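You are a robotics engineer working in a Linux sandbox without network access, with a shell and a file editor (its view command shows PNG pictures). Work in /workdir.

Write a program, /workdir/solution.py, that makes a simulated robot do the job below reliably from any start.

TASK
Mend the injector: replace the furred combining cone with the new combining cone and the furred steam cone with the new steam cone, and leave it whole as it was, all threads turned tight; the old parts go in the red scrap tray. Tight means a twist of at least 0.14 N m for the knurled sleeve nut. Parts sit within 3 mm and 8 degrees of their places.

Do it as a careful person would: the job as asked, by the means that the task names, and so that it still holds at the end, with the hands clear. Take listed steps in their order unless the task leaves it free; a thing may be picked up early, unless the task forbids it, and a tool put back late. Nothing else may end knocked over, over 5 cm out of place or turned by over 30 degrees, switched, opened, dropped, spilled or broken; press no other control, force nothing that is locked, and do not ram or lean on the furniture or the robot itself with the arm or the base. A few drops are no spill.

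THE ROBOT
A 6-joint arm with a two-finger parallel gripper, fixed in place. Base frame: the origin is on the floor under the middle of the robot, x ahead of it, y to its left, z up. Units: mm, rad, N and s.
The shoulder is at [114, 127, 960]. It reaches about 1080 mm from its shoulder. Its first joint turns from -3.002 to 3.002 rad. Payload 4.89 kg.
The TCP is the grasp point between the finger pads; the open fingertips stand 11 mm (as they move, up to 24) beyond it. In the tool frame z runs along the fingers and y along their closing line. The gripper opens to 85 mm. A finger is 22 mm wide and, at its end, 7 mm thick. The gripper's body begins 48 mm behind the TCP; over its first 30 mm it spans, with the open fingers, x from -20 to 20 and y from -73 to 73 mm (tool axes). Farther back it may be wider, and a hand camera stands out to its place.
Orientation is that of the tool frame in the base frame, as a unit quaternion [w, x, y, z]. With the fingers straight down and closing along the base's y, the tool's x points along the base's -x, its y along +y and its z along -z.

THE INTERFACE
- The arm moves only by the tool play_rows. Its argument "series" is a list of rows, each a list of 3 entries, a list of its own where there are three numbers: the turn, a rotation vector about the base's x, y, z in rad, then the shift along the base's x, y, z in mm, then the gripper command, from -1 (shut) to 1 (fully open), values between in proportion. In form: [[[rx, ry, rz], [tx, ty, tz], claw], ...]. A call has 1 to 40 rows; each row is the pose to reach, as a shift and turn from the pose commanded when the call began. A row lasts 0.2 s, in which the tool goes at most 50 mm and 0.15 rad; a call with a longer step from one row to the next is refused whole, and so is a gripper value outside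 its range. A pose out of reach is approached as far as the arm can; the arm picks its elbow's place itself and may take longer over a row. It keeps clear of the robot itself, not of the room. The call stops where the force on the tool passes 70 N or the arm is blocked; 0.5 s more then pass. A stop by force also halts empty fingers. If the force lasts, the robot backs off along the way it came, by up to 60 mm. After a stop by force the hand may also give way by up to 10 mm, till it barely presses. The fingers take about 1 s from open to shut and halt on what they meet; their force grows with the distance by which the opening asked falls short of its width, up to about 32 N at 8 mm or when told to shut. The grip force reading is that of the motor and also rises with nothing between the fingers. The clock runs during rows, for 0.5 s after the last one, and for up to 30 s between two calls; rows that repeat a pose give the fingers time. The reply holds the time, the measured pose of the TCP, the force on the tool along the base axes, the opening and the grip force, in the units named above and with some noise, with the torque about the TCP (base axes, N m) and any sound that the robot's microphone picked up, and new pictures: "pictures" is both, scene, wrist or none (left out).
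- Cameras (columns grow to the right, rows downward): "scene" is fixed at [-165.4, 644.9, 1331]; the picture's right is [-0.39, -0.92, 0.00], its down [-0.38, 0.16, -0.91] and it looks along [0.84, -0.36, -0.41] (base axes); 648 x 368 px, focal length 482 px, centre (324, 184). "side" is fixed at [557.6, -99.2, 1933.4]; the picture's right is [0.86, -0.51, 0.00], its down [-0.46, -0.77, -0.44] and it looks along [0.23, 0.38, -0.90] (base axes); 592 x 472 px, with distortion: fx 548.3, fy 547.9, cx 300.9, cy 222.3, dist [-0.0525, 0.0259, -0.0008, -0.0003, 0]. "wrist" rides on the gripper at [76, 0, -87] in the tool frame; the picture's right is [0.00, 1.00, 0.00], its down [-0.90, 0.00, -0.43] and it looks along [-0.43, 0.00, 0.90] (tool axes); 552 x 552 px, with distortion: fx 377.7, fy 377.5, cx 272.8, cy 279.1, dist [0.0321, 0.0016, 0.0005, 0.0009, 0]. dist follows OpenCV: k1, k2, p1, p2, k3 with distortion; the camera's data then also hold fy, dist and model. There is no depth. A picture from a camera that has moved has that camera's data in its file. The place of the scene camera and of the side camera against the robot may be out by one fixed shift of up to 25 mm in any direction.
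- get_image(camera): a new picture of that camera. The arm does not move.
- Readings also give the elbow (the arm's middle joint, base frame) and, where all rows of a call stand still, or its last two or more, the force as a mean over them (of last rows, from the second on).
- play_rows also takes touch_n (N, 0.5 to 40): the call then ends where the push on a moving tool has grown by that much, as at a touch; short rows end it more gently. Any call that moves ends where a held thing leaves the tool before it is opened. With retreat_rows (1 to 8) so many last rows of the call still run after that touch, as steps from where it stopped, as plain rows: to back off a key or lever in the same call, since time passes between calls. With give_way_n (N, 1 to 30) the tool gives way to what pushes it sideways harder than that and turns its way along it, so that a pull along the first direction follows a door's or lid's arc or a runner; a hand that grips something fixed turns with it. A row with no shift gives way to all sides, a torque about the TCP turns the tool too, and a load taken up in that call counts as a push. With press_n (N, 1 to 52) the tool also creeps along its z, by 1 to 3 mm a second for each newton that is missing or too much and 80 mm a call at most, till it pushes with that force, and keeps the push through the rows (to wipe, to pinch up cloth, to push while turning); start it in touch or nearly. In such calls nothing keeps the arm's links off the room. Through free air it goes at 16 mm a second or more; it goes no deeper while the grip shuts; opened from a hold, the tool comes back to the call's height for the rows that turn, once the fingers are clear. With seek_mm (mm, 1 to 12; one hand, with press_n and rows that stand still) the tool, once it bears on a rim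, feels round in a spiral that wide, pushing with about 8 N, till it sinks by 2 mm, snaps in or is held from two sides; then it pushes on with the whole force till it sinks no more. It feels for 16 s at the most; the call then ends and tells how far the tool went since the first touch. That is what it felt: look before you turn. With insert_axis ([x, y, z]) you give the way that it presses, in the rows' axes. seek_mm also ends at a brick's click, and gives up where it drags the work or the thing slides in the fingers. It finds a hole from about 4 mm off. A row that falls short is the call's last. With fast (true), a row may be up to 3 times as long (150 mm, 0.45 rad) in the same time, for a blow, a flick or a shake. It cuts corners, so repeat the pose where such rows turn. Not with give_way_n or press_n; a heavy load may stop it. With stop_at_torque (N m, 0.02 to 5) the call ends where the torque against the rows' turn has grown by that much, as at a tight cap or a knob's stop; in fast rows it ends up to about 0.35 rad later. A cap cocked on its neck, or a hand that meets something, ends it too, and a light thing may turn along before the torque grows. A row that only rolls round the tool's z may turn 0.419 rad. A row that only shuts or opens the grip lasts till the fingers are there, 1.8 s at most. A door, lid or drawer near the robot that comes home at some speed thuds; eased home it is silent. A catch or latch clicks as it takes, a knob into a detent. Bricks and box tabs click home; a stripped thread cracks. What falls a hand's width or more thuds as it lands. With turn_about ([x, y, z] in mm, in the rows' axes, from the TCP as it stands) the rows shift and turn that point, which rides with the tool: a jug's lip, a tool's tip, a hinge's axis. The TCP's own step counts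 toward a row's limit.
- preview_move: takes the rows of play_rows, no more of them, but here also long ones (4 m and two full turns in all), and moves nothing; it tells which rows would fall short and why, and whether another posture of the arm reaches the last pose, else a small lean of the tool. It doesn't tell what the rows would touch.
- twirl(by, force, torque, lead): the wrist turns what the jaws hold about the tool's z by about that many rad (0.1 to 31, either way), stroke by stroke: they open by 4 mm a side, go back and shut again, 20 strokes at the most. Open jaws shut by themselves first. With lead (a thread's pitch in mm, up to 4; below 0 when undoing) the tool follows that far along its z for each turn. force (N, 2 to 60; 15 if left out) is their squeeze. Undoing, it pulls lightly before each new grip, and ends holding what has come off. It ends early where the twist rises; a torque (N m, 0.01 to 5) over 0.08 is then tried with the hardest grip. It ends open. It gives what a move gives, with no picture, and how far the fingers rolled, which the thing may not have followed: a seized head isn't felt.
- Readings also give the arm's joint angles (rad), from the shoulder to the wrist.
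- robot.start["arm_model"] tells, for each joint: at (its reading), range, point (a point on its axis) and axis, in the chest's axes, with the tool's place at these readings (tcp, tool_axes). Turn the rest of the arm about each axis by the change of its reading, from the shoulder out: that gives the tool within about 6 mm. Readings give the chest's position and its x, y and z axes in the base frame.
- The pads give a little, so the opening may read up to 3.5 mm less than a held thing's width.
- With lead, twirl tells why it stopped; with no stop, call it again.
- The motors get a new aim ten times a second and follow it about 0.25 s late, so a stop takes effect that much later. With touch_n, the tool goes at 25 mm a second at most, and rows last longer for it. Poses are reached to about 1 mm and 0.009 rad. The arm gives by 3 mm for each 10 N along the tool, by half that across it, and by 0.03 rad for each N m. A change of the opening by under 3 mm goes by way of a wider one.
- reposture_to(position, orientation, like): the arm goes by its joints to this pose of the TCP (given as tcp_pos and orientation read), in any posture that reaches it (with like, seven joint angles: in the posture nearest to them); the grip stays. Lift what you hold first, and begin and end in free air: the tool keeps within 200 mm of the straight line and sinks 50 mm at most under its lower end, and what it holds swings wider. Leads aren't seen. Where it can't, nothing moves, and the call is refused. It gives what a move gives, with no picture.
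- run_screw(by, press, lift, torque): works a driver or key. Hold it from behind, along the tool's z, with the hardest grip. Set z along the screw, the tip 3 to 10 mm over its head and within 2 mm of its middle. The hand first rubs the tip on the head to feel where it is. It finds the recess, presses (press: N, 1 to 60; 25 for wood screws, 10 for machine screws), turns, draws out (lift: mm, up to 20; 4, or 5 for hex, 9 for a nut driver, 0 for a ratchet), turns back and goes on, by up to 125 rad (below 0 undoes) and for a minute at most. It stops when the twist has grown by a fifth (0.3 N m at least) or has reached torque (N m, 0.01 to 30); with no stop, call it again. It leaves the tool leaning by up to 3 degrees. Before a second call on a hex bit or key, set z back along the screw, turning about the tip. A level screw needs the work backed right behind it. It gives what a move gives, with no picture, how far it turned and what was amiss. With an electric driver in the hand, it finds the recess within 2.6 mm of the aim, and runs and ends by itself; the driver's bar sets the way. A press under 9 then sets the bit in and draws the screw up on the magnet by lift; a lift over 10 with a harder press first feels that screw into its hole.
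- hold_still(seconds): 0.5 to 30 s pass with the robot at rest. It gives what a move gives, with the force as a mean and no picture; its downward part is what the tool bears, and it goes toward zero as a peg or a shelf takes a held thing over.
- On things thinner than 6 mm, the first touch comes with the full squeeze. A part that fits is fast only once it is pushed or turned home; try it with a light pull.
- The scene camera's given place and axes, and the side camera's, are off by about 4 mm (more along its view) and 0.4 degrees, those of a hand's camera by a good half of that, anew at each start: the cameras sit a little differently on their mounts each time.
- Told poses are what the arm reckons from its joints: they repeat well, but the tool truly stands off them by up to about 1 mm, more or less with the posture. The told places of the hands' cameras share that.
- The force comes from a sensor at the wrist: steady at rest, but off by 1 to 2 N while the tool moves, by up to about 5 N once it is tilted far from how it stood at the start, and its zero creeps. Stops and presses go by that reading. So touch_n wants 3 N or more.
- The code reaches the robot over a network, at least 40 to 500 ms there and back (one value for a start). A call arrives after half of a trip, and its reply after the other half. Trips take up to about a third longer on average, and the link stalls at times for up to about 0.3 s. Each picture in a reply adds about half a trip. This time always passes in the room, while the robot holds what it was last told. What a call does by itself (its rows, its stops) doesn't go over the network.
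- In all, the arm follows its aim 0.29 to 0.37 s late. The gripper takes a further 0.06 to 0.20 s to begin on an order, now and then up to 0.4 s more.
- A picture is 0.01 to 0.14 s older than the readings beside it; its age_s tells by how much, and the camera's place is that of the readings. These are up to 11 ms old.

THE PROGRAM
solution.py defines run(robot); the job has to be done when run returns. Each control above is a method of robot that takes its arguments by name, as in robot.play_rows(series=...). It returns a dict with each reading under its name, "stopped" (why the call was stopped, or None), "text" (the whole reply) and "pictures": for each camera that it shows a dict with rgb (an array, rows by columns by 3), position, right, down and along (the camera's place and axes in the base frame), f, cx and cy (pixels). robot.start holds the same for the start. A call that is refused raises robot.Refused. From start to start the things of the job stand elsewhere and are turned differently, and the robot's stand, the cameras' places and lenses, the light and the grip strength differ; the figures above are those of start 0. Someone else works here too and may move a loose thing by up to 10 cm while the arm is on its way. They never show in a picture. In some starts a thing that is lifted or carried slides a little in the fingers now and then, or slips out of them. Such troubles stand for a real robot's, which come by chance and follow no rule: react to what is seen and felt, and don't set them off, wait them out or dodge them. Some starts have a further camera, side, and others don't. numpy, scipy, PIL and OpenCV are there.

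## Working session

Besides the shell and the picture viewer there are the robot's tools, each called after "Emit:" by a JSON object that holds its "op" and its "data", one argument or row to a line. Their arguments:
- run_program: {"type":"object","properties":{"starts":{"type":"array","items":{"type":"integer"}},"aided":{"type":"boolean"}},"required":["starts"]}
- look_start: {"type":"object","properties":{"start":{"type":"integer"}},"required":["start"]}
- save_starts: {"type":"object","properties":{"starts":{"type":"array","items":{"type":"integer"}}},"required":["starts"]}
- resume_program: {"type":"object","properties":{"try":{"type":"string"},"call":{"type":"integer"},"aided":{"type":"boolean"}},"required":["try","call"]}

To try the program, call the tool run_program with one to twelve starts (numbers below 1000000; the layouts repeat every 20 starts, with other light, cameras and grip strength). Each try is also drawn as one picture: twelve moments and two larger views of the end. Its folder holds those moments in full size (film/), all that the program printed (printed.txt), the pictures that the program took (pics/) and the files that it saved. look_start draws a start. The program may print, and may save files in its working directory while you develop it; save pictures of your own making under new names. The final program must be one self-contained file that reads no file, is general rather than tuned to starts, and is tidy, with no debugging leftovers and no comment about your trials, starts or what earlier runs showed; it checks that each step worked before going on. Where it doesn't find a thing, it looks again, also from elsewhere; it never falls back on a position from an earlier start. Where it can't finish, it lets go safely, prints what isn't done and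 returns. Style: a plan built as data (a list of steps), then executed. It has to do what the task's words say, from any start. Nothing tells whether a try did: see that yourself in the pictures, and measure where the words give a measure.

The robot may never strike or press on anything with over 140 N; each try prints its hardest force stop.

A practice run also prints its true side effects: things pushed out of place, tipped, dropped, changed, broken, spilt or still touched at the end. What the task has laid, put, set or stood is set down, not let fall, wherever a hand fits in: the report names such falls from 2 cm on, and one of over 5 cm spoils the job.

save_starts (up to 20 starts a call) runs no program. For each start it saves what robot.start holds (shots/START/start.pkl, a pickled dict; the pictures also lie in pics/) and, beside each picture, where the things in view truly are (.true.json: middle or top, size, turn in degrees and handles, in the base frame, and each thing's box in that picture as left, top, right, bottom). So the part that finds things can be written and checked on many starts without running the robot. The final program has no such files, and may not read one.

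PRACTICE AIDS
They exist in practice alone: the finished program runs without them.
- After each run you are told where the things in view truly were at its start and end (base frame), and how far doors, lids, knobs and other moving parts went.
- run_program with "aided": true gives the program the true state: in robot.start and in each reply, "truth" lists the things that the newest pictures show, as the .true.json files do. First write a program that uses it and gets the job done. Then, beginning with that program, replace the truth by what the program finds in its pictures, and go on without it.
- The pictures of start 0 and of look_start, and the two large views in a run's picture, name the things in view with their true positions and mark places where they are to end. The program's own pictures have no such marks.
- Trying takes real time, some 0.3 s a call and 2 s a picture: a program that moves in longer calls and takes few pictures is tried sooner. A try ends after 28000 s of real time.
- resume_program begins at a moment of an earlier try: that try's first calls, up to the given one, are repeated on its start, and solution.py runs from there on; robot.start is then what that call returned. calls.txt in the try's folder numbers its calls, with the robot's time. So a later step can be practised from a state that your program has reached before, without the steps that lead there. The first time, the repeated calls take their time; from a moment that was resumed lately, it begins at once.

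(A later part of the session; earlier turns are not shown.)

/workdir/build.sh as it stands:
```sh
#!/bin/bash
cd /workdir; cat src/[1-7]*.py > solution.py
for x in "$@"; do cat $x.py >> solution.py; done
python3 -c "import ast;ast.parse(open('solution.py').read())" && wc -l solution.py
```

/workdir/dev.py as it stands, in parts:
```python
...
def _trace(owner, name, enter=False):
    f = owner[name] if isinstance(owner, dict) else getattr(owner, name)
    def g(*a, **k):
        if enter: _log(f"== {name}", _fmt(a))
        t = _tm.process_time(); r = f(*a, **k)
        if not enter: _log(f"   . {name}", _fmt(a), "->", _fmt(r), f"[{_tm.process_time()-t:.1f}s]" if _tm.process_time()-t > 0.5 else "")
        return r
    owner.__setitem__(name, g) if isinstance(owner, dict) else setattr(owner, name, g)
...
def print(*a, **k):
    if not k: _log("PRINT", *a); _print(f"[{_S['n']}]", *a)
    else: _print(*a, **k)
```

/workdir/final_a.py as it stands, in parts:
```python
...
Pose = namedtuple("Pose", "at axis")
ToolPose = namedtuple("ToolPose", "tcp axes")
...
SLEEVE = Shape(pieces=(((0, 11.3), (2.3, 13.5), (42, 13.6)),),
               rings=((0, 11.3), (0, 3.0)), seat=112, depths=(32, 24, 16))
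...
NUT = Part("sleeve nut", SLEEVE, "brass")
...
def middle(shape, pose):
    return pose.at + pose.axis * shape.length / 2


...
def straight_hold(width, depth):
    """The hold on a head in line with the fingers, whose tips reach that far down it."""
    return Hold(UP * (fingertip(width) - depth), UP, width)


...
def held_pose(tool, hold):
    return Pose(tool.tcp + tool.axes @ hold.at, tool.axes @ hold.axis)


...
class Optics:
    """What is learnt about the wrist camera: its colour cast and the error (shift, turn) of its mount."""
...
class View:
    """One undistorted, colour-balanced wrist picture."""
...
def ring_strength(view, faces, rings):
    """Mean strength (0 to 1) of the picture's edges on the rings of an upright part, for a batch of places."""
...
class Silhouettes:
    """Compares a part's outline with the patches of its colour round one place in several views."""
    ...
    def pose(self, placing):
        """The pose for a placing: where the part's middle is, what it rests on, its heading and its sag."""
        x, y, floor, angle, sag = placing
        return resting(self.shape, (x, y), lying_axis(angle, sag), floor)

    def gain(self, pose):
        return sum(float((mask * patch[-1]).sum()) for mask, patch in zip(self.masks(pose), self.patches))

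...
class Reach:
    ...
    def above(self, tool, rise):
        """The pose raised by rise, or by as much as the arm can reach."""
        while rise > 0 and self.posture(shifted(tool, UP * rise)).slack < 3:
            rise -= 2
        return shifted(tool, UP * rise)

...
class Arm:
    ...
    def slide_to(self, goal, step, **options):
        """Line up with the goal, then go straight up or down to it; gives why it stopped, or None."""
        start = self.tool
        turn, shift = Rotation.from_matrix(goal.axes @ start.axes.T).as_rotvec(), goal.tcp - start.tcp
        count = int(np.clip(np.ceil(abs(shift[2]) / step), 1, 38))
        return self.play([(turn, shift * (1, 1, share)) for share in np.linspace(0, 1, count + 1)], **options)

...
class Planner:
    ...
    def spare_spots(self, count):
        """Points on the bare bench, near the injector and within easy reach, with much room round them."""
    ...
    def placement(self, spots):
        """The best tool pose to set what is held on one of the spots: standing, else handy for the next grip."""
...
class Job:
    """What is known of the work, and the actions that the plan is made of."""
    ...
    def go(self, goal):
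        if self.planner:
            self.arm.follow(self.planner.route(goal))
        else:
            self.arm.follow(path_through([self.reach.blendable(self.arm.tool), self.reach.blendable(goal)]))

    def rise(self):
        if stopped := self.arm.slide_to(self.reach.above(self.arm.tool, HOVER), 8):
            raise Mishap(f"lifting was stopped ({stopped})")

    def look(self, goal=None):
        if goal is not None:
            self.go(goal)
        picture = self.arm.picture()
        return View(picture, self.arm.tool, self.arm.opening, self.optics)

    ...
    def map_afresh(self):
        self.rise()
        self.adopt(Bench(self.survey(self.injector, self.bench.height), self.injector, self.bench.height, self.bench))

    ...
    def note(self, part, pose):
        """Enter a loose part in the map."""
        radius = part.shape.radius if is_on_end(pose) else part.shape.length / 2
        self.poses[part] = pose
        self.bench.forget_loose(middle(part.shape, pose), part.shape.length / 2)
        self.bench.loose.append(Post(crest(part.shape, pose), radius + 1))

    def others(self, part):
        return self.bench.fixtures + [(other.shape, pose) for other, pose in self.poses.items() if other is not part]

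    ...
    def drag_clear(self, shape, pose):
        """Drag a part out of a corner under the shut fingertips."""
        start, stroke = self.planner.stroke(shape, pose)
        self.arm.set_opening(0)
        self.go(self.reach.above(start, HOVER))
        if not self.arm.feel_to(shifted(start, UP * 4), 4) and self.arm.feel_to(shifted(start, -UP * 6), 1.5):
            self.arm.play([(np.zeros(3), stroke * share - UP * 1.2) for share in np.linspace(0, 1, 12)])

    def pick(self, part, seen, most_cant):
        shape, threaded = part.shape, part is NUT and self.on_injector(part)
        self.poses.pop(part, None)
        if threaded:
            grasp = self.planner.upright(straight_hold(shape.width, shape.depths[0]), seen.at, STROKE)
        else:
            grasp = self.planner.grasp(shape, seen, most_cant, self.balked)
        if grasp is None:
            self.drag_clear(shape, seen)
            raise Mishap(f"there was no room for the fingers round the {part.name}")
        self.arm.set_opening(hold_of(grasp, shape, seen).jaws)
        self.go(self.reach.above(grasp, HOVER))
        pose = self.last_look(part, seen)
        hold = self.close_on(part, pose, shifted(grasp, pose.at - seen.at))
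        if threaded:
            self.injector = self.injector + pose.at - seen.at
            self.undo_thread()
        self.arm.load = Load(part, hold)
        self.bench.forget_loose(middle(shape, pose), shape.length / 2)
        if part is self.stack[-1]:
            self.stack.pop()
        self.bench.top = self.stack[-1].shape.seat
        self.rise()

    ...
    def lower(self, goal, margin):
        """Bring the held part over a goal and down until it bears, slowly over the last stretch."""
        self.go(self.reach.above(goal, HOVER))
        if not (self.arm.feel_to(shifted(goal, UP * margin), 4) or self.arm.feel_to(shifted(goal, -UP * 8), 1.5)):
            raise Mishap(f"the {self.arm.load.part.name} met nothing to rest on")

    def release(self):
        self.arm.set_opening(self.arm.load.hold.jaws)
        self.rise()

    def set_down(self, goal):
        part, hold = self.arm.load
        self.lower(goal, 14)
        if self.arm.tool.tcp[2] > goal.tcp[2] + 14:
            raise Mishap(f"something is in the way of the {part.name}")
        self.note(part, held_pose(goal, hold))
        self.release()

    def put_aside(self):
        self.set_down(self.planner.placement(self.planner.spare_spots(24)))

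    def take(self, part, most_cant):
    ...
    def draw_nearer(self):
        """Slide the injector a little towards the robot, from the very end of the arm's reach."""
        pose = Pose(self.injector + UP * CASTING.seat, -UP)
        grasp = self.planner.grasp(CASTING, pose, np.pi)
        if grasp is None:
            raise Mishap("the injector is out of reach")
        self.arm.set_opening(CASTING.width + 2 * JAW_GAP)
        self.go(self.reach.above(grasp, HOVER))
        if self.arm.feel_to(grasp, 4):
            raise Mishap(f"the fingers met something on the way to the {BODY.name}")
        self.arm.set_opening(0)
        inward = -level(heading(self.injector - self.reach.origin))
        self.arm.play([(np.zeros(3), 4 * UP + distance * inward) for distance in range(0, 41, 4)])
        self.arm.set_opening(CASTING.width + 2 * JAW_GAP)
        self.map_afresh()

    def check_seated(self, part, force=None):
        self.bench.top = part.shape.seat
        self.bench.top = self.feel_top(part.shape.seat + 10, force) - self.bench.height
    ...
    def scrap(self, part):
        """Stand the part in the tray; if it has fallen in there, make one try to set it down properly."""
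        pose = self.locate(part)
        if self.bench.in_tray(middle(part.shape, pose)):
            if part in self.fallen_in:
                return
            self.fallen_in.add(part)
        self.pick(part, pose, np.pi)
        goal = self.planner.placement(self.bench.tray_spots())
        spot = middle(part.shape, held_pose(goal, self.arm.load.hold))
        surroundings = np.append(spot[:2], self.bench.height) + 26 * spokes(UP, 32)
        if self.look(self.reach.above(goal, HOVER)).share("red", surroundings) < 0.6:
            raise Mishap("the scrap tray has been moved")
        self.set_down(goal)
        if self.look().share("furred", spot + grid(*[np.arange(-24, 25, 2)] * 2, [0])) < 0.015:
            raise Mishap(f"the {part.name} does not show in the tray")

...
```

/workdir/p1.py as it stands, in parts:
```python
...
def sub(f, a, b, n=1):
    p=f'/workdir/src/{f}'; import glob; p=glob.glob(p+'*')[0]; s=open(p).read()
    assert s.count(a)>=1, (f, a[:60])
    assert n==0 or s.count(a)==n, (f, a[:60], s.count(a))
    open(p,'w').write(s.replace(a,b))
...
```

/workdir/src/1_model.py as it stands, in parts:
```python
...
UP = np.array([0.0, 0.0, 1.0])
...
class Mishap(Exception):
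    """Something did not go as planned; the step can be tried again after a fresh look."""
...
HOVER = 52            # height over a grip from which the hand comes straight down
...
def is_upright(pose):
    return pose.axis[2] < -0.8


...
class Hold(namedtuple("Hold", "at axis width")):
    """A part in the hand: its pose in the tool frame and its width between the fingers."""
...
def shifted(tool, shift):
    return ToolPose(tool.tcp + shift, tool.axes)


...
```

```bash
cd /workdir && cat > t60.py <<'EOF'
import json,cv2,numpy as np,glob
exec(open('final_a.py').read())
def load(f):
    j=json.load(open(f+'.json'))
    return {**j,'rgb':cv2.imread(f+'.png')[...,::-1].copy()}
R='runs/025_start49/pics/'
p0=load(R+'000_wrist'); optics=Optics(p0)
import pickle
st=pickle.load(open('shots/9/start.pkl','rb')) if glob.glob('shots/9/start.pkl') else pickle.load(open(glob.glob('shots/*/start.pkl')[0],'rb'))
w,x,y,z=st['orientation']; A=Rotation.from_quat([x,y,z,w]).as_matrix(); pw=st['pictures']['wrist']
C=A.T@np.column_stack([pw['right'],pw['down'],pw['along']]); e=(np.array(pw['position'])-st['tcp_pos'])@A
print(C.round(3),e)
fs=sorted(glob.glob(R+'*wrist.png'))
for f in fs:
    n=int(f.split('/')[-1][:3])
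    if n<117 or (n>140 and n%5): continue
    pic=load(f[:-4]); ax=np.column_stack([pic['right'],pic['down'],pic['along']])@C.T
    tool=ToolPose(np.array(pic['position'])-ax@e,ax)
    v=View(pic,tool,26.5,optics)
    hold=straight_hold(SLEEVE.width,32); pose=held_pose(tool,hold)
    s=Silhouettes([v],NUT,middle(SLEEVE,pose)+pose.axis*10,[])
    ds=np.arange(-4,34,2.)
    g=[s.gain(Pose(pose.at+d*pose.axis,pose.axis)) for d in ds]
    rs=ring_strength(v,pose.at+np.arange(-4,34,.5)[:,None]*pose.axis,SLEEVE.rings)
    print(n,len(s.patches),ds[np.argmax(g)],np.round(g).astype(int)[::2],np.arange(-4,34,.5)[rs.argmax()],rs.max().round(2))
EOF
python3 t60.py
```

```text
[[-0.002 -0.903 -0.43 ]
 [ 1.    -0.002 -0.   ]
 [-0.001 -0.43   0.903]] [ 75.4  -0.3 -87.1]
117 1 20.0 [577 623 664 718 799 865 901 817 727 633] 19.0 0.39
119 1 20.0 [622 662 703 760 819 880 909 818 725 631] 2.0 0.4
122 1 20.0 [586 635 679 745 817 882 916 837 744 657] 19.5 0.4
124 1 20.0 [592 634 671 726 798 864 911 833 744 647] 1.5 0.36
126 1 20.0 [575 613 656 719 787 849 875 800 702 613] 19.5 0.44
133 1 22.0 [559 607 656 721 786 853 901 859 771 676] 21.0 0.4
136 1 22.0 [589 631 675 741 812 869 916 883 787 694] -2.5 0.37
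138 1 22.0 [561 605 653 713 774 841 884 860 765 681] 21.0 0.4
140 1 22.0 [558 593 627 681 735 793 842 806 714 621] 5.5 0.36
165 1 22.0 [539 582 624 679 759 834 893 856 765 669] 20.5 0.4
185 1 24.0 [517 562 612 675 738 812 867 896 837 756] 21.0 0.43
200 1 22.0 [502 551 597 666 729 811 889 902 813 740] 22.0 0.39
205 1 22.0 [517 560 600 665 735 797 862 883 795 703] 22.0 0.41
220 1 22.0 [518 559 600 664 731 796 844 861 778 692] 22.0 0.42
240 1 26.0 [374 416 461 523 587 670 759 852 845 763] 25.5 0.33
255 1 26.0 [447 495 541 605 673 739 805 874 867 784] 25.0 0.35
270 1 30.0 [379 423 470 536 607 676 729 786 848 863] 28.5 0.29
285 1 30.0 [230 274 320 385 453 539 629 721 813 834] 28.0 0.29
300 1 30.0 [312 360 410 476 552 618 683 752 845 865] 28.5 0.28
315 1 32.0 [290 319 363 430 505 575 630 687 752 823] 15.5 0.26
330 1 32.0 [127 162 203 272 342 427 519 609 694 776] 4.0 0.25
```

```bash
cd /workdir && cp -r src src_025 && cat p1.py | head -30 && cat > e10.py <<'EOF'
from p1 import *
sub('6', '''    def rise(self):
        if stopped := self.arm.slide_to(self.reach.above(self.arm.tool, HOVER), 8):
''', '''    def over(self, tool):
        """The pose from which the hand comes straight down; higher with a load, which may slide in the fingers."""
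        return self.reach.above(tool, HOVER + (self.arm.load.part.shape.head / 2 if self.arm.load else 0))

    def rise(self):
        if stopped := self.arm.slide_to(self.over(self.arm.tool), 8):
''')
sub('6', 'self.go(self.reach.above(start, HOVER))', 'self.go(self.over(start))')
sub('6', 'self.go(self.reach.above(grasp, HOVER))', 'self.go(self.over(grasp))', 2)
sub('6', 'self.go(self.reach.above(goal, HOVER))', 'self.go(self.over(goal))')
sub('6', 'self.look(self.reach.above(goal, HOVER))', 'self.look(self.over(goal))')
sub('6', '''    def set_down(self, goal):
        part, hold = self.arm.load
        self.lower(goal, 14)
        if self.arm.tool.tcp[2] > goal.tcp[2] + 14:
            raise Mishap(f"something is in the way of the {part.name}")
        self.note(part, held_pose(goal, hold))
        self.release()

    def put_aside(self):
        self.set_down(self.planner.placement(self.planner.spare_spots(24)))
''', '''    def has_slid_to(self, pose):
        """Whether the held part shows at this pose rather than where it was gripped."""
        part, hold = self.arm.load
        silhouettes = Silhouettes([self.look()], part, middle(part.shape, pose), self.others(part))
        return silhouettes.gain(pose) >= silhouettes.gain(held_pose(self.arm.tool, hold))

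    def set_down(self, goal, just_mapped=False):
        """Let go once the part bears; if it does so early, it has slid down in the fingers or met something new."""
        part, hold = self.arm.load
        rest = held_pose(goal, hold)
        self.lower(goal, 14)
        if self.arm.tool.tcp[2] > goal.tcp[2] + 14 and not (just_mapped or self.has_slid_to(rest)):
            raise Mishap(f"something is in the way of the {part.name}")
        self.note(part, rest)
        self.release()

    def put_aside(self, just_mapped=False):
        self.set_down(self.planner.placement(self.planner.spare_spots(24)), just_mapped)
''')
sub('6', '''            self.map_afresh()
            if self.arm.load:
                self.put_aside()
''', '''            self.map_afresh()
            if self.arm.load:
                self.put_aside(just_mapped=True)
''')
EOF
python3 e10.py && diff -r src_025 src | head -80
cat > fault5.py <<'EOF'


_close = Job.close_on
def _cl(self, part, pose, grasp):
    F = _S.setdefault("shallow", None)
    if F is None:
        rng = np.random.default_rng(int(self.arm.robot.start["pictures"]["scene"]["rgb"].astype(np.int64).sum()))
        F = _S["shallow"] = {"rng": rng, "left": 2}
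    if part is NUT and F["left"] and is_upright(pose):
        F["left"] -= 1
        d = F["rng"].uniform(10, 25)
        print("INJECTED SLIDE", round(d, 1))
        hold = _close(self, part, pose, shifted(grasp, UP * d))
        return Hold(hold.at + (UP * d) @ self.arm.tool.axes, hold.axis, hold.width)
    return _close(self, part, pose, grasp)
Job.close_on = _cl
_trace(Job, "has_slid_to")
EOF
./build.sh dev fault5
```

```text
import re
def sub(f, a, b, n=1):
    p=f'/workdir/src/{f}'; import glob; p=glob.glob(p+'*')[0]; s=open(p).read()
    assert s.count(a)>=1, (f, a[:60])
    assert n==0 or s.count(a)==n, (f, a[:60], s.count(a))
    open(p,'w').write(s.replace(a,b))
def between(f, a, b, new):
    import glob; p=glob.glob(f'/workdir/src/{f}*')[0]; s=open(p).read()
    i=s.index(a); j=s.index(b,i+1) if b else len(s)
    open(p,'w').write(s[:i]+new+s[j:])
diff -r src_025/6_job.py src/6_job.py
26a27,30
>     def over(self, tool):
>         """The pose from which the hand comes straight down; higher with a load, which may slide in the fingers."""
>         return self.reach.above(tool, HOVER + (self.arm.load.part.shape.head / 2 if self.arm.load else 0))
> 
28c32
<         if stopped := self.arm.slide_to(self.reach.above(self.arm.tool, HOVER), 8):
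---
>         if stopped := self.arm.slide_to(self.over(self.arm.tool), 8):
176c180
<         self.go(self.reach.above(start, HOVER))
---
>         self.go(self.over(start))
191c195
<         self.go(self.reach.above(grasp, HOVER))
---
>         self.go(self.over(grasp))
250c254
<         self.go(self.reach.above(goal, HOVER))
---
>         self.go(self.over(goal))
258c262,269
<     def set_down(self, goal):
---
>     def has_slid_to(self, pose):
>         """Whether the held part shows at this pose rather than where it was gripped."""
>         part, hold = self.arm.load
>         silhouettes = Silhouettes([self.look()], part, middle(part.shape, pose), self.others(part))
>         return silhouettes.gain(pose) >= silhouettes.gain(held_pose(self.arm.tool, hold))
> 
>     def set_down(self, goal, just_mapped=False):
>         """Let go once the part bears; if it does so early, it has slid down in the fingers or met something new."""
259a271
>         rest = held_pose(goal, hold)
261c273
<         if self.arm.tool.tcp[2] > goal.tcp[2] + 14:
---
>         if self.arm.tool.tcp[2] > goal.tcp[2] + 14 and not (just_mapped or self.has_slid_to(rest)):
263c275
<         self.note(part, held_pose(goal, hold))
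---
>         self.note(part, rest)
266,267c278,279
<     def put_aside(self):
<         self.set_down(self.planner.placement(self.planner.spare_spots(24)))
---
>     def put_aside(self, just_mapped=False):
>         self.set_down(self.planner.placement(self.planner.spare_spots(24)), just_mapped)
299c311
<         self.go(self.reach.above(grasp, HOVER))
---
>         self.go(self.over(grasp))
371c383
<         if self.look(self.reach.above(goal, HOVER)).share("red", surroundings) < 0.6:
---
>         if self.look(self.over(goal)).share("red", surroundings) < 0.6:
406c418
<                 self.put_aside()
---
>                 self.put_aside(just_mapped=True)
1703 solution.py
```

Emit:
{"op": "run_program", "data": {
  "starts": [49,21,24,29,32,35,37,38],
  "aided": true
}}

```text
start 49: the program ran to its end; ended at 867 s after 368 calls; force stops 0; side effects: none; picture: runs/026_start49/film.png
truly, at the start (base frame, mm): injector body middle [663.0, 613.0, 899.0], turned -82.0 degrees; new combining cone middle [763.0, 333.0, 884.0], turned 110.0 degrees; new steam cone middle [728.0, 381.0, 881.0], turned -46.0 degrees; knurled sleeve nut middle [663.0, 613.0, 951.0], turned -82.0 degrees; red scrap tray top [490.0, 531.0, 864.0], turned 135.0 degrees; cone board middle [760.0, 315.0, 873.0], turned -63.0 degrees
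truly, at the end (base frame, mm): injector body middle [663.0, 613.0, 899.0], turned -82.0 degrees; new combining cone middle [664.0, 613.0, 938.0], turned 129.0 degrees; new steam cone middle [663.0, 613.0, 956.0], turned -2.0 degrees; knurled sleeve nut middle [663.0, 613.0, 951.0], turned -30.0 degrees; furred combining cone middle [469.0, 551.0, 878.0], turned -22.0 degrees; furred steam cone middle [508.0, 512.0, 875.0], turned -67.0 degrees; red scrap tray top [490.0, 531.0, 864.0], turned 135.0 degrees; red scrap tray middle [490.0, 531.0, 874.0], turned -45.0 degrees; cross slide handwheel middle [835.0, 625.0, 998.0], turned to 0.0 degrees (shut 0.0, open 360.0); union nut middle [502.0, 757.0, 888.0], turned -33.0 degrees; whistle valve lever middle [488.0, 766.0, 893.0], turned to -0.0 degrees (shut 0.0, open 12.0); whistle valve middle [502.0, 757.0, 875.0], turned -33.0 degrees; cone board middle [760.0, 315.0, 873.0], turned -63.0 degrees
truly, parts that move: whistle valve lever turns from 0 (shut) to 12 (open) degrees: -0 at the start, -0 to -0 on the way, -0 at the end; speed dial turns from -120 (shut) to 120 (open) degrees: 40 at the start, 40 to 40 on the way, 40 at the end; direction switch turns from -45 (shut) to 45 (open) degrees: 45 at the start, 45 to 45 on the way, 45 at the end; red isolator switch turns from 0 (shut) to 90 (open) degrees: 90 at the start, 90 to 90 on the way, 90 at the end; green start button slides from 0 (shut) to 5 (open) mm: -0 at the start, -0 to -0 on the way, -0 at the end; red stop button slides from 0 (shut) to 5 (open) mm: -0 at the start, -0 to -0 on the way, -0 at the end; cross slide handwheel turns from 0 (shut) to 360 (open) degrees: 0 at the start, 0 to 0 on the way, 0 at the end; tool post lever turns from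 0 (shut) to 90 (open) degrees: 0 at the start, 0 to 0 on the way, 0 at the end
[49] INJECTED SLIDE 15.8
[195] INJECTED SLIDE 18.3
[204] screw the sleeve nut on tight: the sleeve nut does not go on
[246] screw the sleeve nut on tight: the sleeve nut does not go on
[275] screw the sleeve nut on tight: the sleeve nut was not found
[368] The injector is mended.

start 21: the program ran to its end; ended at 741 s after 318 calls; force stops 0; side effects: none; picture: runs/026_start21/film.png
truly, at the start (base frame, mm): injector body middle [675.0, 556.0, 899.0], turned -41.0 degrees; new combining cone middle [581.0, 506.0, 874.0], turned -52.0 degrees; new steam cone middle [712.0, 614.0, 871.0], turned 24.0 degrees; knurled sleeve nut middle [675.0, 556.0, 951.0], turned -41.0 degrees; red scrap tray top [558.0, 716.0, 864.0], turned 126.0 degrees
truly, at the end (base frame, mm): injector body middle [675.0, 556.0, 899.0], turned -41.0 degrees; new combining cone middle [675.0, 556.0, 938.0], turned -64.0 degrees; new steam cone middle [675.0, 555.0, 956.0], turned 26.0 degrees; knurled sleeve nut middle [675.0, 556.0, 951.0], turned -177.0 degrees; furred combining cone middle [531.0, 731.0, 878.0], turned -52.0 degrees; furred steam cone middle [576.0, 694.0, 875.0], turned 4.0 degrees; red scrap tray top [558.0, 716.0, 864.0], turned 126.0 degrees; red scrap tray middle [558.0, 716.0, 874.0], turned -54.0 degrees; cone board middle [825.0, 438.0, 873.0], turned -74.0 degrees
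truly, parts that move: whistle valve lever turns from 0 (shut) to 12 (open) degrees: -0 at the start, -0 to -0 on the way, -0 at the end; cross slide handwheel turns from 0 (shut) to 360 (open) degrees: 0 at the start, 0 to 0 on the way, 0 at the end; large carriage handwheel turns from 0 (shut) to 360 (open) degrees: -0 at the start, -0 to -0 on the way, -0 at the end; feed lever turns from 0 (shut) to 50 (open) degrees: 0 at the start, 0 to 0 on the way, 0 at the end; tool post lever turns from 0 (shut) to 90 (open) degrees: 0 at the start, 0 to 0 on the way, 0 at the end; top slide slides from -8 (shut) to 30 (open) mm: -0 at the start, -0 to -0 on the way, -0 at the end; direction switch turns from -45 (shut) to 45 (open) degrees: 45 at the start, 45 to 45 on the way, 45 at the end; red stop button slides from 0 (shut) to 5 (open) mm: -0 at the start, -0 to -0 on the way, -0 at the end
[49] INJECTED SLIDE 16.9
[142] fit the new combining cone: the new combining cone slipped out of the fingers
[229] INJECTED SLIDE 20.2
[239] screw the sleeve nut on tight: the sleeve nut does not go on
[318] The injector is mended.

start 24: the program ran to its end; ended at 810 s after 303 calls; force stops 0; side effects: none; picture: runs/026_start24/film.png
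truly, at the start (base frame, mm): injector body middle [652.0, 513.0, 899.0], turned -36.0 degrees; new combining cone middle [773.0, 369.0, 884.0], turned 12.0 degrees; new steam cone middle [841.0, 329.0, 866.0], turned -145.0 degrees; knurled sleeve nut middle [652.0, 513.0, 951.0], turned -36.0 degrees; red scrap tray top [537.0, 644.0, 864.0], turned 126.0 degrees
truly, at the end (base frame, mm): injector body middle [652.0, 513.0, 899.0], turned -36.0 degrees; new combining cone middle [651.0, 513.0, 938.0], turned 27.0 degrees; knurled sleeve nut middle [652.0, 513.0, 951.0], turned 78.0 degrees; furred combining cone middle [521.0, 668.0, 878.0], turned 24.0 degrees; furred steam cone middle [554.0, 623.0, 875.0], turned 25.0 degrees; red scrap tray top [537.0, 644.0, 864.0], turned 126.0 degrees; cone board middle [737.0, 367.0, 873.0], turned -42.0 degrees; red scrap tray middle [537.0, 644.0, 874.0], turned -54.0 degrees
truly, parts that move: whistle valve lever turns from 0 (shut) to 12 (open) degrees: -0 at the start, -0 to -0 on the way, -0 at the end; cross slide handwheel turns from 0 (shut) to 360 (open) degrees: 0 at the start, 0 to 0 on the way, 0 at the end; tool post lever turns from 0 (shut) to 90 (open) degrees: 0 at the start, 0 to 0 on the way, 0 at the end; large carriage handwheel turns from 0 (shut) to 360 (open) degrees: -0 at the start, -0 to -0 on the way, -0 at the end; feed lever turns from 0 (shut) to 50 (open) degrees: 0 at the start, 0 to 0 on the way, 0 at the end; top slide slides from -8 (shut) to 30 (open) mm: -0 at the start, -0 to -0 on the way, -0 at the end; small top slide handwheel turns from 0 (shut) to 360 (open) degrees: -0 at the start, -0 to -0 on the way, -0 at the end; cross slide slides from -20 (shut) to 12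 (open) mm: 0 at the start, 0 to 0 on the way, 0 at the end
[50] INJECTED SLIDE 15.3
[214] INJECTED SLIDE 20.8
[224] screw the sleeve nut on tight: the sleeve nut does not go on
[303] The injector is mended.

start 29: the program ran to its end; ended at 652 s after 284 calls; force stops 0; side effects: none; picture: runs/026_start29/film.png
truly, at the start (base frame, mm): injector body middle [664.0, 612.0, 899.0], turned -82.0 degrees; new combining cone middle [763.0, 333.0, 884.0], turned 110.0 degrees; new steam cone middle [729.0, 381.0, 881.0], turned -46.0 degrees; knurled sleeve nut middle [664.0, 612.0, 951.0], turned -82.0 degrees; red scrap tray top [490.0, 530.0, 864.0], turned 135.0 degrees; red scrap tray middle [490.0, 530.0, 874.0], turned -45.0 degrees
truly, at the end (base frame, mm): injector body middle [664.0, 612.0, 899.0], turned -82.0 degrees; new combining cone middle [664.0, 612.0, 938.0], turned 35.0 degrees; new steam cone middle [664.0, 612.0, 956.0], turned 53.0 degrees; knurled sleeve nut middle [664.0, 612.0, 951.0], turned 12.0 degrees; furred combining cone middle [474.0, 554.0, 878.0], turned -19.0 degrees; furred steam cone middle [508.0, 512.0, 875.0], turned -67.0 degrees; red scrap tray top [490.0, 530.0, 864.0], turned 135.0 degrees; red scrap tray middle [490.0, 530.0, 874.0], turned -45.0 degrees; cross slide handwheel middle [835.0, 625.0, 998.0], turned to 0.0 degrees (shut 0.0, open 360.0); union nut middle [502.0, 757.0, 888.0], turned -33.0 degrees; whistle valve lever middle [488.0, 765.0, 893.0], turned to -0.0 degrees (shut 0.0, open 12.0); whistle valve middle [502.0, 756.0, 875.0], turned -33.0 degrees; cone board middle [760.0, 315.0, 873.0], turned -63.0 degrees
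truly, parts that move: whistle valve lever turns from 0 (shut) to 12 (open) degrees: -0 at the start, -0 to -0 on the way, -0 at the end; direction switch turns from -45 (shut) to 45 (open) degrees: 45 at the start, 45 to 45 on the way, 45 at the end; red isolator switch turns from 0 (shut) to 90 (open) degrees: 90 at the start, 90 to 90 on the way, 90 at the end; cross slide handwheel turns from 0 (shut) to 360 (open) degrees: 0 at the start, 0 to 0 on the way, 0 at the end; red stop button slides from 0 (shut) to 5 (open) mm: -0 at the start, -0 to -0 on the way, -0 at the end; tool post lever turns from 0 (shut) to 90 (open) degrees: 0 at the start, 0 to 0 on the way, 0 at the end; speed dial turns from -120 (shut) to 120 (open) degrees: 40 at the start, 40 to 40 on the way, 40 at the end; green start button slides from 0 (shut) to 5 (open) mm: -0 at the start, -0 to -0 on the way, -0 at the end
[49] INJECTED SLIDE 11.9
[195] INJECTED SLIDE 20.9
[205] screw the sleeve nut on tight: the sleeve nut does not go on
[284] The injector is mended.

start 32: the program ran to its end; ended at 659 s after 286 calls; force stops 0; side effects: none; picture: runs/026_start32/film.png
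truly, at the start (base frame, mm): injector body middle [549.0, 624.0, 899.0], turned -85.0 degrees; new combining cone middle [570.0, 453.0, 874.0], turned -138.0 degrees; new steam cone middle [521.0, 510.0, 871.0], turned -136.0 degrees; knurled sleeve nut middle [549.0, 624.0, 951.0], turned -85.0 degrees; red scrap tray top [439.0, 754.0, 864.0], turned 150.0 degrees
truly, at the end (base frame, mm): injector body middle [549.0, 623.0, 899.0], turned -85.0 degrees; new combining cone middle [549.0, 624.0, 938.0], turned -138.0 degrees; new steam cone middle [549.0, 623.0, 956.0], turned -119.0 degrees; knurled sleeve nut middle [549.0, 623.0, 951.0], turned 21.0 degrees; furred combining cone middle [414.0, 769.0, 878.0], turned -141.0 degrees; furred steam cone middle [463.0, 740.0, 875.0], turned -69.0 degrees; red scrap tray top [439.0, 754.0, 864.0], turned 150.0 degrees; cone board middle [686.0, 500.0, 873.0], turned -29.0 degrees; red scrap tray middle [439.0, 754.0, 874.0], turned -30.0 degrees
truly, parts that move: whistle valve lever turns from 0 (shut) to 12 (open) degrees: -0 at the start, -0 to -0 on the way, -0 at the end; cross slide handwheel turns from 0 (shut) to 360 (open) degrees: 0 at the start, 0 to 0 on the way, 0 at the end; large carriage handwheel turns from 0 (shut) to 360 (open) degrees: -0 at the start, -0 to -0 on the way, -0 at the end; feed lever turns from 0 (shut) to 50 (open) degrees: 0 at the start, 0 to 0 on the way, 0 at the end; tool post lever turns from 0 (shut) to 90 (open) degrees: 0 at the start, 0 to 0 on the way, 0 at the end; top slide slides from -8 (shut) to 30 (open) mm: -0 at the start, -0 to -0 on the way, -0 at the end; small top slide handwheel turns from 0 (shut) to 360 (open) degrees: -0 at the start, -0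 to -0 on the way, -0 at the end; cross slide slides from -20 (shut) to 12 (open) mm: 0 at the start, 0 to 0 on the way, 0 at the end
[49] INJECTED SLIDE 13.1
[197] INJECTED SLIDE 14.5
[207] screw the sleeve nut on tight: the sleeve nut does not go on
[286] The injector is mended.

start 35: the program ran to its end; ended at 660 s after 292 calls; force stops 0; side effects: none; picture: runs/026_start35/film.png
truly, at the start (base frame, mm): injector body middle [719.0, 514.0, 899.0], turned -32.0 degrees; new combining cone middle [768.0, 251.0, 884.0], turned -95.0 degrees; new steam cone middle [765.0, 396.0, 871.0], turned 60.0 degrees; knurled sleeve nut middle [719.0, 514.0, 951.0], turned -32.0 degrees; red scrap tray top [518.0, 523.0, 864.0], turned 124.0 degrees; cone board middle [727.0, 297.0, 873.0], turned -37.0 degrees
truly, at the end (base frame, mm): injector body middle [719.0, 514.0, 899.0], turned -32.0 degrees; new combining cone middle [719.0, 514.0, 938.0], turned -66.0 degrees; new steam cone middle [719.0, 514.0, 956.0], turned 30.0 degrees; knurled sleeve nut middle [719.0, 514.0, 951.0], turned -150.0 degrees; furred combining cone middle [508.0, 548.0, 878.0], turned 45.0 degrees; furred steam cone middle [533.0, 503.0, 875.0], turned 39.0 degrees; red scrap tray top [518.0, 523.0, 864.0], turned 124.0 degrees; red scrap tray middle [518.0, 523.0, 874.0], turned -56.0 degrees; cone board middle [727.0, 297.0, 873.0], turned -37.0 degrees; cross slide handwheel middle [835.0, 625.0, 998.0], turned to 0.0 degrees (shut 0.0, open 360.0)
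truly, parts that move: whistle valve lever turns from 0 (shut) to 12 (open) degrees: -0 at the start, -0 to -0 on the way, -0 at the end; direction switch turns from -45 (shut) to 45 (open) degrees: 45 at the start, 45 to 45 on the way, 45 at the end; speed dial turns from -120 (shut) to 120 (open) degrees: 40 at the start, 40 to 40 on the way, 40 at the end; red stop button slides from 0 (shut) to 5 (open) mm: -0 at the start, -0 to -0 on the way, -0 at the end; cross slide handwheel turns from 0 (shut) to 360 (open) degrees: 0 at the start, 0 to 0 on the way, 0 at the end; green start button slides from 0 (shut) to 5 (open) mm: -0 at the start, -0 to -0 on the way, -0 at the end; tool post lever turns from 0 (shut) to 90 (open) degrees: 0 at the start, 0 to 0 on the way, 0 at the end; large carriage handwheel turns from 0 (shut) to 360 (open) degrees: -0 at the start, -0 to -0 on the way, -0 at the end
[56] INJECTED SLIDE 12.4
[202] INJECTED SLIDE 23.0
[213] screw the sleeve nut on tight: the sleeve nut does not go on
[292] The injector is mended.

start 37: the program ran to its end; ended at 905 s after 329 calls; force stops 0; side effects: none; picture: runs/026_start37/film.png
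truly, at the start (base frame, mm): injector body middle [689.0, 484.0, 899.0], turned -67.0 degrees; new combining cone middle [793.0, 240.0, 874.0], turned 147.0 degrees; new steam cone middle [759.0, 441.0, 866.0], turned 38.0 degrees; knurled sleeve nut middle [689.0, 484.0, 951.0], turned -67.0 degrees; red scrap tray top [561.0, 602.0, 864.0], turned 148.0 degrees; cone board middle [817.0, 363.0, 873.0], turned -46.0 degrees
truly, at the end (base frame, mm): injector body middle [689.0, 484.0, 899.0], turned -66.0 degrees; new combining cone middle [688.0, 484.0, 938.0], turned 174.0 degrees; new steam cone middle [688.0, 484.0, 956.0], turned -38.0 degrees; knurled sleeve nut middle [689.0, 484.0, 951.0], turned 23.0 degrees; furred combining cone middle [539.0, 615.0, 878.0], turned -82.0 degrees; furred steam cone middle [587.0, 586.0, 875.0], turned -112.0 degrees; red scrap tray top [561.0, 602.0, 864.0], turned 148.0 degrees; red scrap tray middle [561.0, 602.0, 874.0], turned -32.0 degrees; cone board middle [817.0, 363.0, 873.0], turned -46.0 degrees
truly, parts that move: whistle valve lever turns from 0 (shut) to 12 (open) degrees: -0 at the start, -0 to -0 on the way, -0 at the end; direction switch turns from -45 (shut) to 45 (open) degrees: 45 at the start, 45 to 45 on the way, 45 at the end; cross slide handwheel turns from 0 (shut) to 360 (open) degrees: 0 at the start, 0 to 0 on the way, 0 at the end; tool post lever turns from 0 (shut) to 90 (open) degrees: 0 at the start, 0 to 0 on the way, 0 at the end; large carriage handwheel turns from 0 (shut) to 360 (open) degrees: -0 at the start, -0 to -0 on the way, -0 at the end; feed lever turns from 0 (shut) to 50 (open) degrees: 0 at the start, 0 to 0 on the way, 0 at the end; top slide slides from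 -8 (shut) to 30 (open) mm: -0 at the start, -0 to -0 on the way, -0 at the end; small top slide handwheel turns from 0 (shut) to 360 (open) degrees: -0 at the start, -0 to -0 on the way, -0 at the end
[52] INJECTED SLIDE 16.1
[165] fit the new steam cone: the new steam cone was not found
[239] INJECTED SLIDE 17.0
[250] screw the sleeve nut on tight: the sleeve nut does not go on
[329] The injector is mended.

start 38: the program ran to its end; ended at 697 s after 289 calls; force stops 0; side effects: none; picture: runs/026_start38/film.png
truly, at the start (base frame, mm): injector body middle [564.0, 669.0, 899.0], turned -83.0 degrees; new combining cone middle [678.0, 426.0, 884.0], turned 135.0 degrees; new steam cone middle [693.0, 524.0, 871.0], turned 68.0 degrees; knurled sleeve nut middle [564.0, 669.0, 951.0], turned -83.0 degrees; red scrap tray top [373.0, 781.0, 864.0], turned 101.0 degrees
truly, at the end (base frame, mm): injector body middle [564.0, 668.0, 899.0], turned -83.0 degrees; new combining cone middle [564.0, 669.0, 938.0], turned 152.0 degrees; new steam cone middle [564.0, 669.0, 956.0], turned 67.0 degrees; knurled sleeve nut middle [564.0, 668.0, 951.0], turned 113.0 degrees; furred combining cone middle [366.0, 809.0, 878.0], turned -53.0 degrees; furred steam cone middle [377.0, 754.0, 875.0], turned -37.0 degrees; red scrap tray top [373.0, 781.0, 864.0], turned 101.0 degrees; cone board middle [634.0, 474.0, 873.0], turned -50.0 degrees; red scrap tray middle [373.0, 781.0, 874.0], turned -79.0 degrees
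truly, parts that move: cross slide handwheel turns from 0 (shut) to 360 (open) degrees: 0 at the start, 0 to 0 on the way, 0 at the end; whistle valve lever turns from 0 (shut) to 12 (open) degrees: -0 at the start, -0 to -0 on the way, -0 at the end; tool post lever turns from 0 (shut) to 90 (open) degrees: 0 at the start, 0 to 0 on the way, 0 at the end; large carriage handwheel turns from 0 (shut) to 360 (open) degrees: -0 at the start, -0 to -0 on the way, -0 at the end; feed lever turns from 0 (shut) to 50 (open) degrees: 0 at the start, 0 to 0 on the way, 0 at the end; top slide slides from -8 (shut) to 30 (open) mm: -0 at the start, -0 to -0 on the way, -0 at the end; small top slide handwheel turns from 0 (shut) to 360 (open) degrees: -0 at the start, -0 to -0 on the way, -0 at the end; cross slide slides from -20 (shut) to 12 (open) mm: 0 at the start, 0 to 0 on the way, 0 at the end
[50] INJECTED SLIDE 14.6
[199] INJECTED SLIDE 23.2
[209] screw the sleeve nut on tight: the sleeve nut does not go on
[289] The injector is mended.
```

```bash
cd /workdir && grep -h has_slid runs/026_*/log.txt | cut -c1-150; ./lg 026_start49 192 300 qt nut | cut -c1-210
```

```text
   . has_slid_to (, ([696.   447.72 902.07], [-0. -0. -1.])) -> True 
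   . has_slid_to (, ([760.32 484.58 902.25], [ 0. -0. -1.])) -> True 
   . has_slid_to (, ([574.02 479.26 902.19], [ 0.  0. -1.])) -> True 
   . has_slid_to (, ([663.43 616.83 901.78], [ 0. -0. -1.])) -> True 
   . has_slid_to (, ([572.26 641.92 902.08], [ 0.  0. -1.])) -> True 
192 t398 play1 PIC <[569.8 647.8 961.1] yaw-240 tilt17> roll-1.44 w45.2 T0.01 [nut [573, 643, 881] t0]
 . fit_part v188 sleeve nut -> (([572.76 642.92 902.08], [0. 0. -1.]), 0.959)
 . right_way_round ((v188, v190, v192), ([572.76 642.92 902.08], [0. 0. -1.])) -> ([572.76 642.92 902.08], [0. 0. -1.])
 . triangulate ((v188, v190, v192), ([572.99 643.35 902.08], [572.52 643.08 902.08], [572.75 642.8 902.08]), 902.081, 0.500) -> ([572.72 643.11 902.13], 0.314)
== pick (sleeve nut, ([572.72 643.11 902.13], [-0. -0. -1.]), 0.060)
 . grasp (shape42, ([572.72 643.11 902.13], [-0. -0. -1.]), 0.060, None) -> <[572.7 643.1 894. ] yaw30 tilt0>
 . room [24.] Hold([0. 0. -8.08],0.0deg,w27.2)
195 t406 play1 PIC <[572.8 643.4 946.7] yaw30 tilt0> roll0.21 w35.2 T0.0 [nut [573, 643, 881] t0]
 . last_look (sleeve nut, ([572.72 643.11 902.13], [-0. -0. -1.])) -> ([572.79 642.5 902.13], [-0. -0. -1.])
PRINT INJECTED SLIDE 18.3
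196 t408 play9 T4 <[572.5 642.4 915.5] yaw30 tilt0> roll0.21 w35.2 T0.0
197 t410 play4 T4 <[572.3 642.5 912.2] yaw30 tilt0> roll0.21 w35.2 T0.0
 . carry rows 23 top 1033.0
 ! route room -2.0 at 21 of 23
201 t423 play13 T4 <[664.4 612. 992.6] yaw-210 tilt0> roll-1.99 w27.6 T0.01 STOP row 13: touch
203 t426 play6 {'press_n': 8} <[664.5 612.1 992.5] yaw-210 tilt1> roll-1.99 w27.6 T0.01
204 t443 play6 {'press_n': 8, 'seek_mm': 4} <[663.6 609.1 988.8] yaw-211 tilt1> roll-1.97 w28.0 T-0.02 the tool went since the first touch: [-0.8, -2.7, -3.6]
PRINT screw the sleeve nut on tight: the sleeve nut does not go on
== regroup ()
== survey ([663.99 612.51 860.08], 860.081)
 . carry rows 17 top 1205.0
 . TRUE HOLD middle [-0.3 -0.4 33.6] believed [-0.4 0.1 12.8] tilt 2 believed 0
 . carry rows 5 top 1205.0
 . TRUE HOLD middle [-0.5 0.2 32.8] believed [-0.4 0.1 12.8] tilt 13 believed 13
 . carry rows 5 top 1205.0
 . TRUE HOLD middle [-0.6 -0. 33.1] believed [-0.4 0.1 12.8] tilt 2 believed 0
 . carry rows 5 top 1205.0
 . TRUE HOLD middle [-0.7 -0.3 34. ] believed [-0.4 0.1 12.8] tilt 13 believed 12
 . carry rows 5 top 1205.0
 . TRUE HOLD middle [-0.1 -0.1 35.2] believed [-0.4 0.1 12.8] tilt 3 believed 0
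 . bench 860.0809401500604 {'scrap tray': ([490.0, 531.5], 135), 'injector base': ([664.3, 613.8], 98), 'cone board': ([755.0, 326.9], 117)} [[503.0, 758.0, 892.0], [721.0, 759.0, 892.0], [760.0, 749.0, 896.0],
 . placement (([580.29 609.85 860.08], [572.29 641.85 860.08], [660.29 513.85 860.08], [692.29 513.85 860.08], [572.29 673.85 860.08], [724.29 521.85 860.08], [628.29 505.85 860.08])) -> <[572. 641.6 893.8] yaw
== set_down (<[572. 641.6 893.8] yaw30 tilt0>, True)
 . carry rows 11 top 1181.0
217 t469 play16 T4 <[572.1 641.8 917. ] yaw30 tilt1> roll0.21 w28.0 T-0.01 STOP row 16: touch
 ! route room -3.0 at 5 of 7
223 t486 play39 T4 <[663.7 612.3 990.7] yaw30 tilt0> roll0.12 w0.0 T0.0 STOP row 32: touch
 . feel_top (152) -> 966.466
== bring_onto_injector (sleeve nut, 0.060, 16, -4.400)
== sight_injector ()
 ! route room 1.0 at 0 of 3
227 t492 play1 PIC <[663.8 612.7 1018.3] yaw43 tilt0> roll-0.11 w45.6 T0.01 [nut [571, 641, 881] t0]
== inspect (sleeve nut, [572.29 641.85 881.08])
229 t496 play1 PIC <[544.8 692.2 956.1] yaw60 tilt0> roll-0.25 w45.6 T0.0 [nut [571, 641, 881] t0]
231 t501 play1 PIC <[541.9 692.6 956.4] yaw-180 tilt0> roll-2.33 w45.6 T0.0 [nut [571, 641, 881] t0]
233 t505 play1 PIC <[568.8 647. 961.6] yaw-240 tilt17> roll-1.44 w45.6 T0.02 [nut [571, 641, 881] t0]
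 . fit_part v229 sleeve nut -> (([571.29 641.85 902.08], [0. 0. -1.]), 0.954)
 . right_way_round ((v229, v231, v233), ([571.29 641.85 902.08], [0. 0. -1.])) -> ([571.29 641.85 902.08], [0. 0. -1.])
 . triangulate ((v229, v231, v233), ([571.29 641.91 902.08], [571.2 642.38 902.08], [571.15 641.45 902.08]), 902.081, 0.500) -> ([571.15 641.96 901.81], 0.317)
== pick (sleeve nut, ([571.15 641.96 901.81], [-0. -0. -1.]), 0.060)
 . grasp (shape42, ([571.15 641.96 901.81], [-0. -0. -1.]), 0.060, None) -> <[571.2 642. 893.7] yaw30 tilt0>
 . room [25.5] Hold([0. 0. -8.08],0.0deg,w27.2)
236 t513 play1 PIC <[571.2 642.2 945.7] yaw30 tilt0> roll0.21 w35.6 T0.0 [nut [571, 641, 881] t0]
 . last_look (sleeve nut, ([571.15 641.96 901.81], [-0. -0. -1.])) -> ([571.42 641.53 901.81], [-0. -0. -1.])
237 t516 play13 T4 <[571.8 641.1 897.3] yaw30 tilt0> roll0.21 w35.6 T0.0
238 t518 play4 T4 <[571.6 641.5 893.7] yaw30 tilt0> roll0.21 w35.6 T0.01
 . carry rows 23 top 1035.0
 ! route room -2.0 at 21 of 23
242 t531 play13 T4 <[664.4 612. 993.1] yaw-210 tilt0> roll-1.98 w28.0 T0.01 STOP row 13: touch
244 t534 play6 {'press_n': 8} <[664.4 611.9 993. ] yaw-210 tilt1> roll-1.98 w28.0 T0.01
245 t539 play6 {'press_n': 8, 'seek_mm': 4} <[664.4 612.2 992.3] yaw-210 tilt0> roll-1.98 w28.0 T0.02 STOP row 6: it sank and bears again, or is held from two sides; the tool went since the first touch: [0.2, 0
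PRINT screw the sleeve nut on tight: the sleeve nut does not go on
== regroup ()
== survey ([663.99 612.51 860.08], 860.081)
 . carry rows 18 top 1205.0
 . TRUE HOLD middle [-0.1 0.1 37. ] believed [0.1 0. 12.9] tilt 0 believed 0
 . carry rows 5 top 1205.0
 . TRUE HOLD middle [0.7 0.2 36.8] believed [0.1 0. 12.9] tilt 10 believed 13
 . carry rows 5 top 1205.0
 . TRUE HOLD middle [0.2 0.4 37.3] believed [0.1 0. 12.9] tilt 3 believed 0
 . carry rows 5 top 1205.0
 . TRUE HOLD middle [0.5 0.4 37.4] believed [0.1 0. 12.9] tilt 10 believed 13
 . carry rows 5 top 1205.0
 . TRUE HOLD middle [0.1 -0. 37. ] believed [0.1 0. 12.9] tilt 2 believed 0
 . bench 860.0809401500604 {'scrap tray': ([489.6, 531.9], 135), 'injector base': ([663.9, 613.9], 98), 'cone board': ([760.8, 315.8], 117)} [[503.0, 752.0, 900.0], [510.0, 512.0, 886.0], [470.0, 551.0, 892.0]]
 . placement (([579.9 609.89 860.08], [571.9 641.89 860.08], [659.9 513.89 860.08], [691.9 513.89 860.08], [571.9 673.89 860.08], [723.9 521.89 860.08], [627.9 505.89 860.08])) -> <[572. 642. 894.] yaw30 tilt0>
== set_down (<[572. 642. 894.] yaw30 tilt0>, True)
 . carry rows 9 top 1175.0
259 t566 play16 T4 <[571.7 642.6 918.6] yaw30 tilt0> roll0.21 w28.0 T0.01 STOP row 16: touch
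 ! route room -3.0 at 5 of 7
265 t581 play39 T4 <[663.5 612.5 991.1] yaw30 tilt0> roll0.12 w0.0 T0.0 STOP row 33: touch
 . feel_top (152) -> 966.865
== bring_onto_injector (sleeve nut, 0.060, 16, -4.400)
== sight_injector ()
 ! route room 1.0 at 0 of 3
269 t588 play1 PIC <[664. 612.5 1018.9] yaw43 tilt0> roll-0.11 w45.2 T0.01 [nut [570, 642, 881] t0]
== inspect (sleeve nut, [571.9 641.89 881.08])
271 t592 play1 PIC <[543.6 693. 956.1] yaw60 tilt0> roll-0.24 w45.2 T0.0 [nut [609, 728, 881] t0]
273 t596 play1 PIC <[569.3 648. 961.1] yaw-240 tilt17> roll-1.43 w45.2 T0.03 [nut [609, 728, 881] t0]
275 t600 play1 PIC <[541.4 691.8 956.7] yaw-180 tilt0> roll-2.34 w45.2 T0.0 [nut [609, 728, 881] t0]
 . fit_part v271 sleeve nut -> (([572.15 703.64 860.08], [0. 0. 1.]), 0.000)
PRINT screw the sleeve nut on tight: the sleeve nut was not found
== regroup ()
== survey ([663.99 612.51 860.08], 860.081)
 . bench 860.0809401500604 {'scrap tray': ([489.6, 531.9], 135), 'injector base': ([663.8, 613.8], 99), 'cone board': ([760.6, 315.8], 117)} [[607.0, 727.0, 900.0], [502.0, 754.0, 896.0], [468.0, 446.0, 924.0],
 ! route room -3.0 at 9 of 11
289 t631 play39 T4 <[663.5 611.6 990.9] yaw45 tilt0> roll-0.15 w0.0 T0.02 STOP row 32: touch
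 . feel_top (152) -> 966.665
== bring_onto_injector (sleeve nut, 0.060, 16, -4.400)
== sight_injector ()
293 t637 play1 PIC <[664.1 612.7 1019.1] yaw43 tilt0> roll-0.11 w44.4 T0.02 [nut [609, 728, 881] t0]
 . fit_part v279 sleeve nut -> (([607.97 727.3 902.08], [0. 0. -1.]), 0.895)
 . fit_part v279 sleeve nut -> (([503.92 760.91 902.08], [0. 0. -1.]), 0.495)
== inspect (sleeve nut, [607.22 726.8 882.08])
295 t641 play1 PIC <[610.4 732.3 962.2] yaw60 tilt17> roll-0.27 w44.4 T-0.02 [nut [609, 728, 881] t0]
297 t647 play1 PIC <[557.1 696.2 957.4] yaw-90 tilt0> roll2.36 w44.4 T0.0 [nut [609, 728, 881] t0]
300 t657 play1 PIC <[577.1 676.1 956.4] yaw-180 tilt0> roll-2.38 w44.4 T0.02 [nut [609, 728, 881] t0]
 . fit_part v295 sleeve nut -> (([608.97 727.8 902.08], [0. 0. -1.]), 0.952)
 . right_way_round ((v295, v297, v300), ([608.97 727.8 902.08], [0. 0. -1.])) -> ([608.97 727.8 902.08], [0. 0. -1.])
 . triangulate ((v295, v297, v300), ([608.99 727.68 902.08], [608.8 727.38 902.08], [608.47 727.53 902.08]), 902.081, 0.500) -> ([608.71 727.45 902.35], 0.161)
== pick (sleeve nut, ([608.71 727.45 902.35], [-0. -0. -1.]), 0.060)
 . grasp (shape42, ([608.71 727.45 902.35], [-0. -0. -1.]), 0.060, None) -> <[607.7 723.5 893.9] yaw75 tilt10>
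 . room [17.39] Hold([-5.41 -0. -7.62],9.7deg,w27.2)
```

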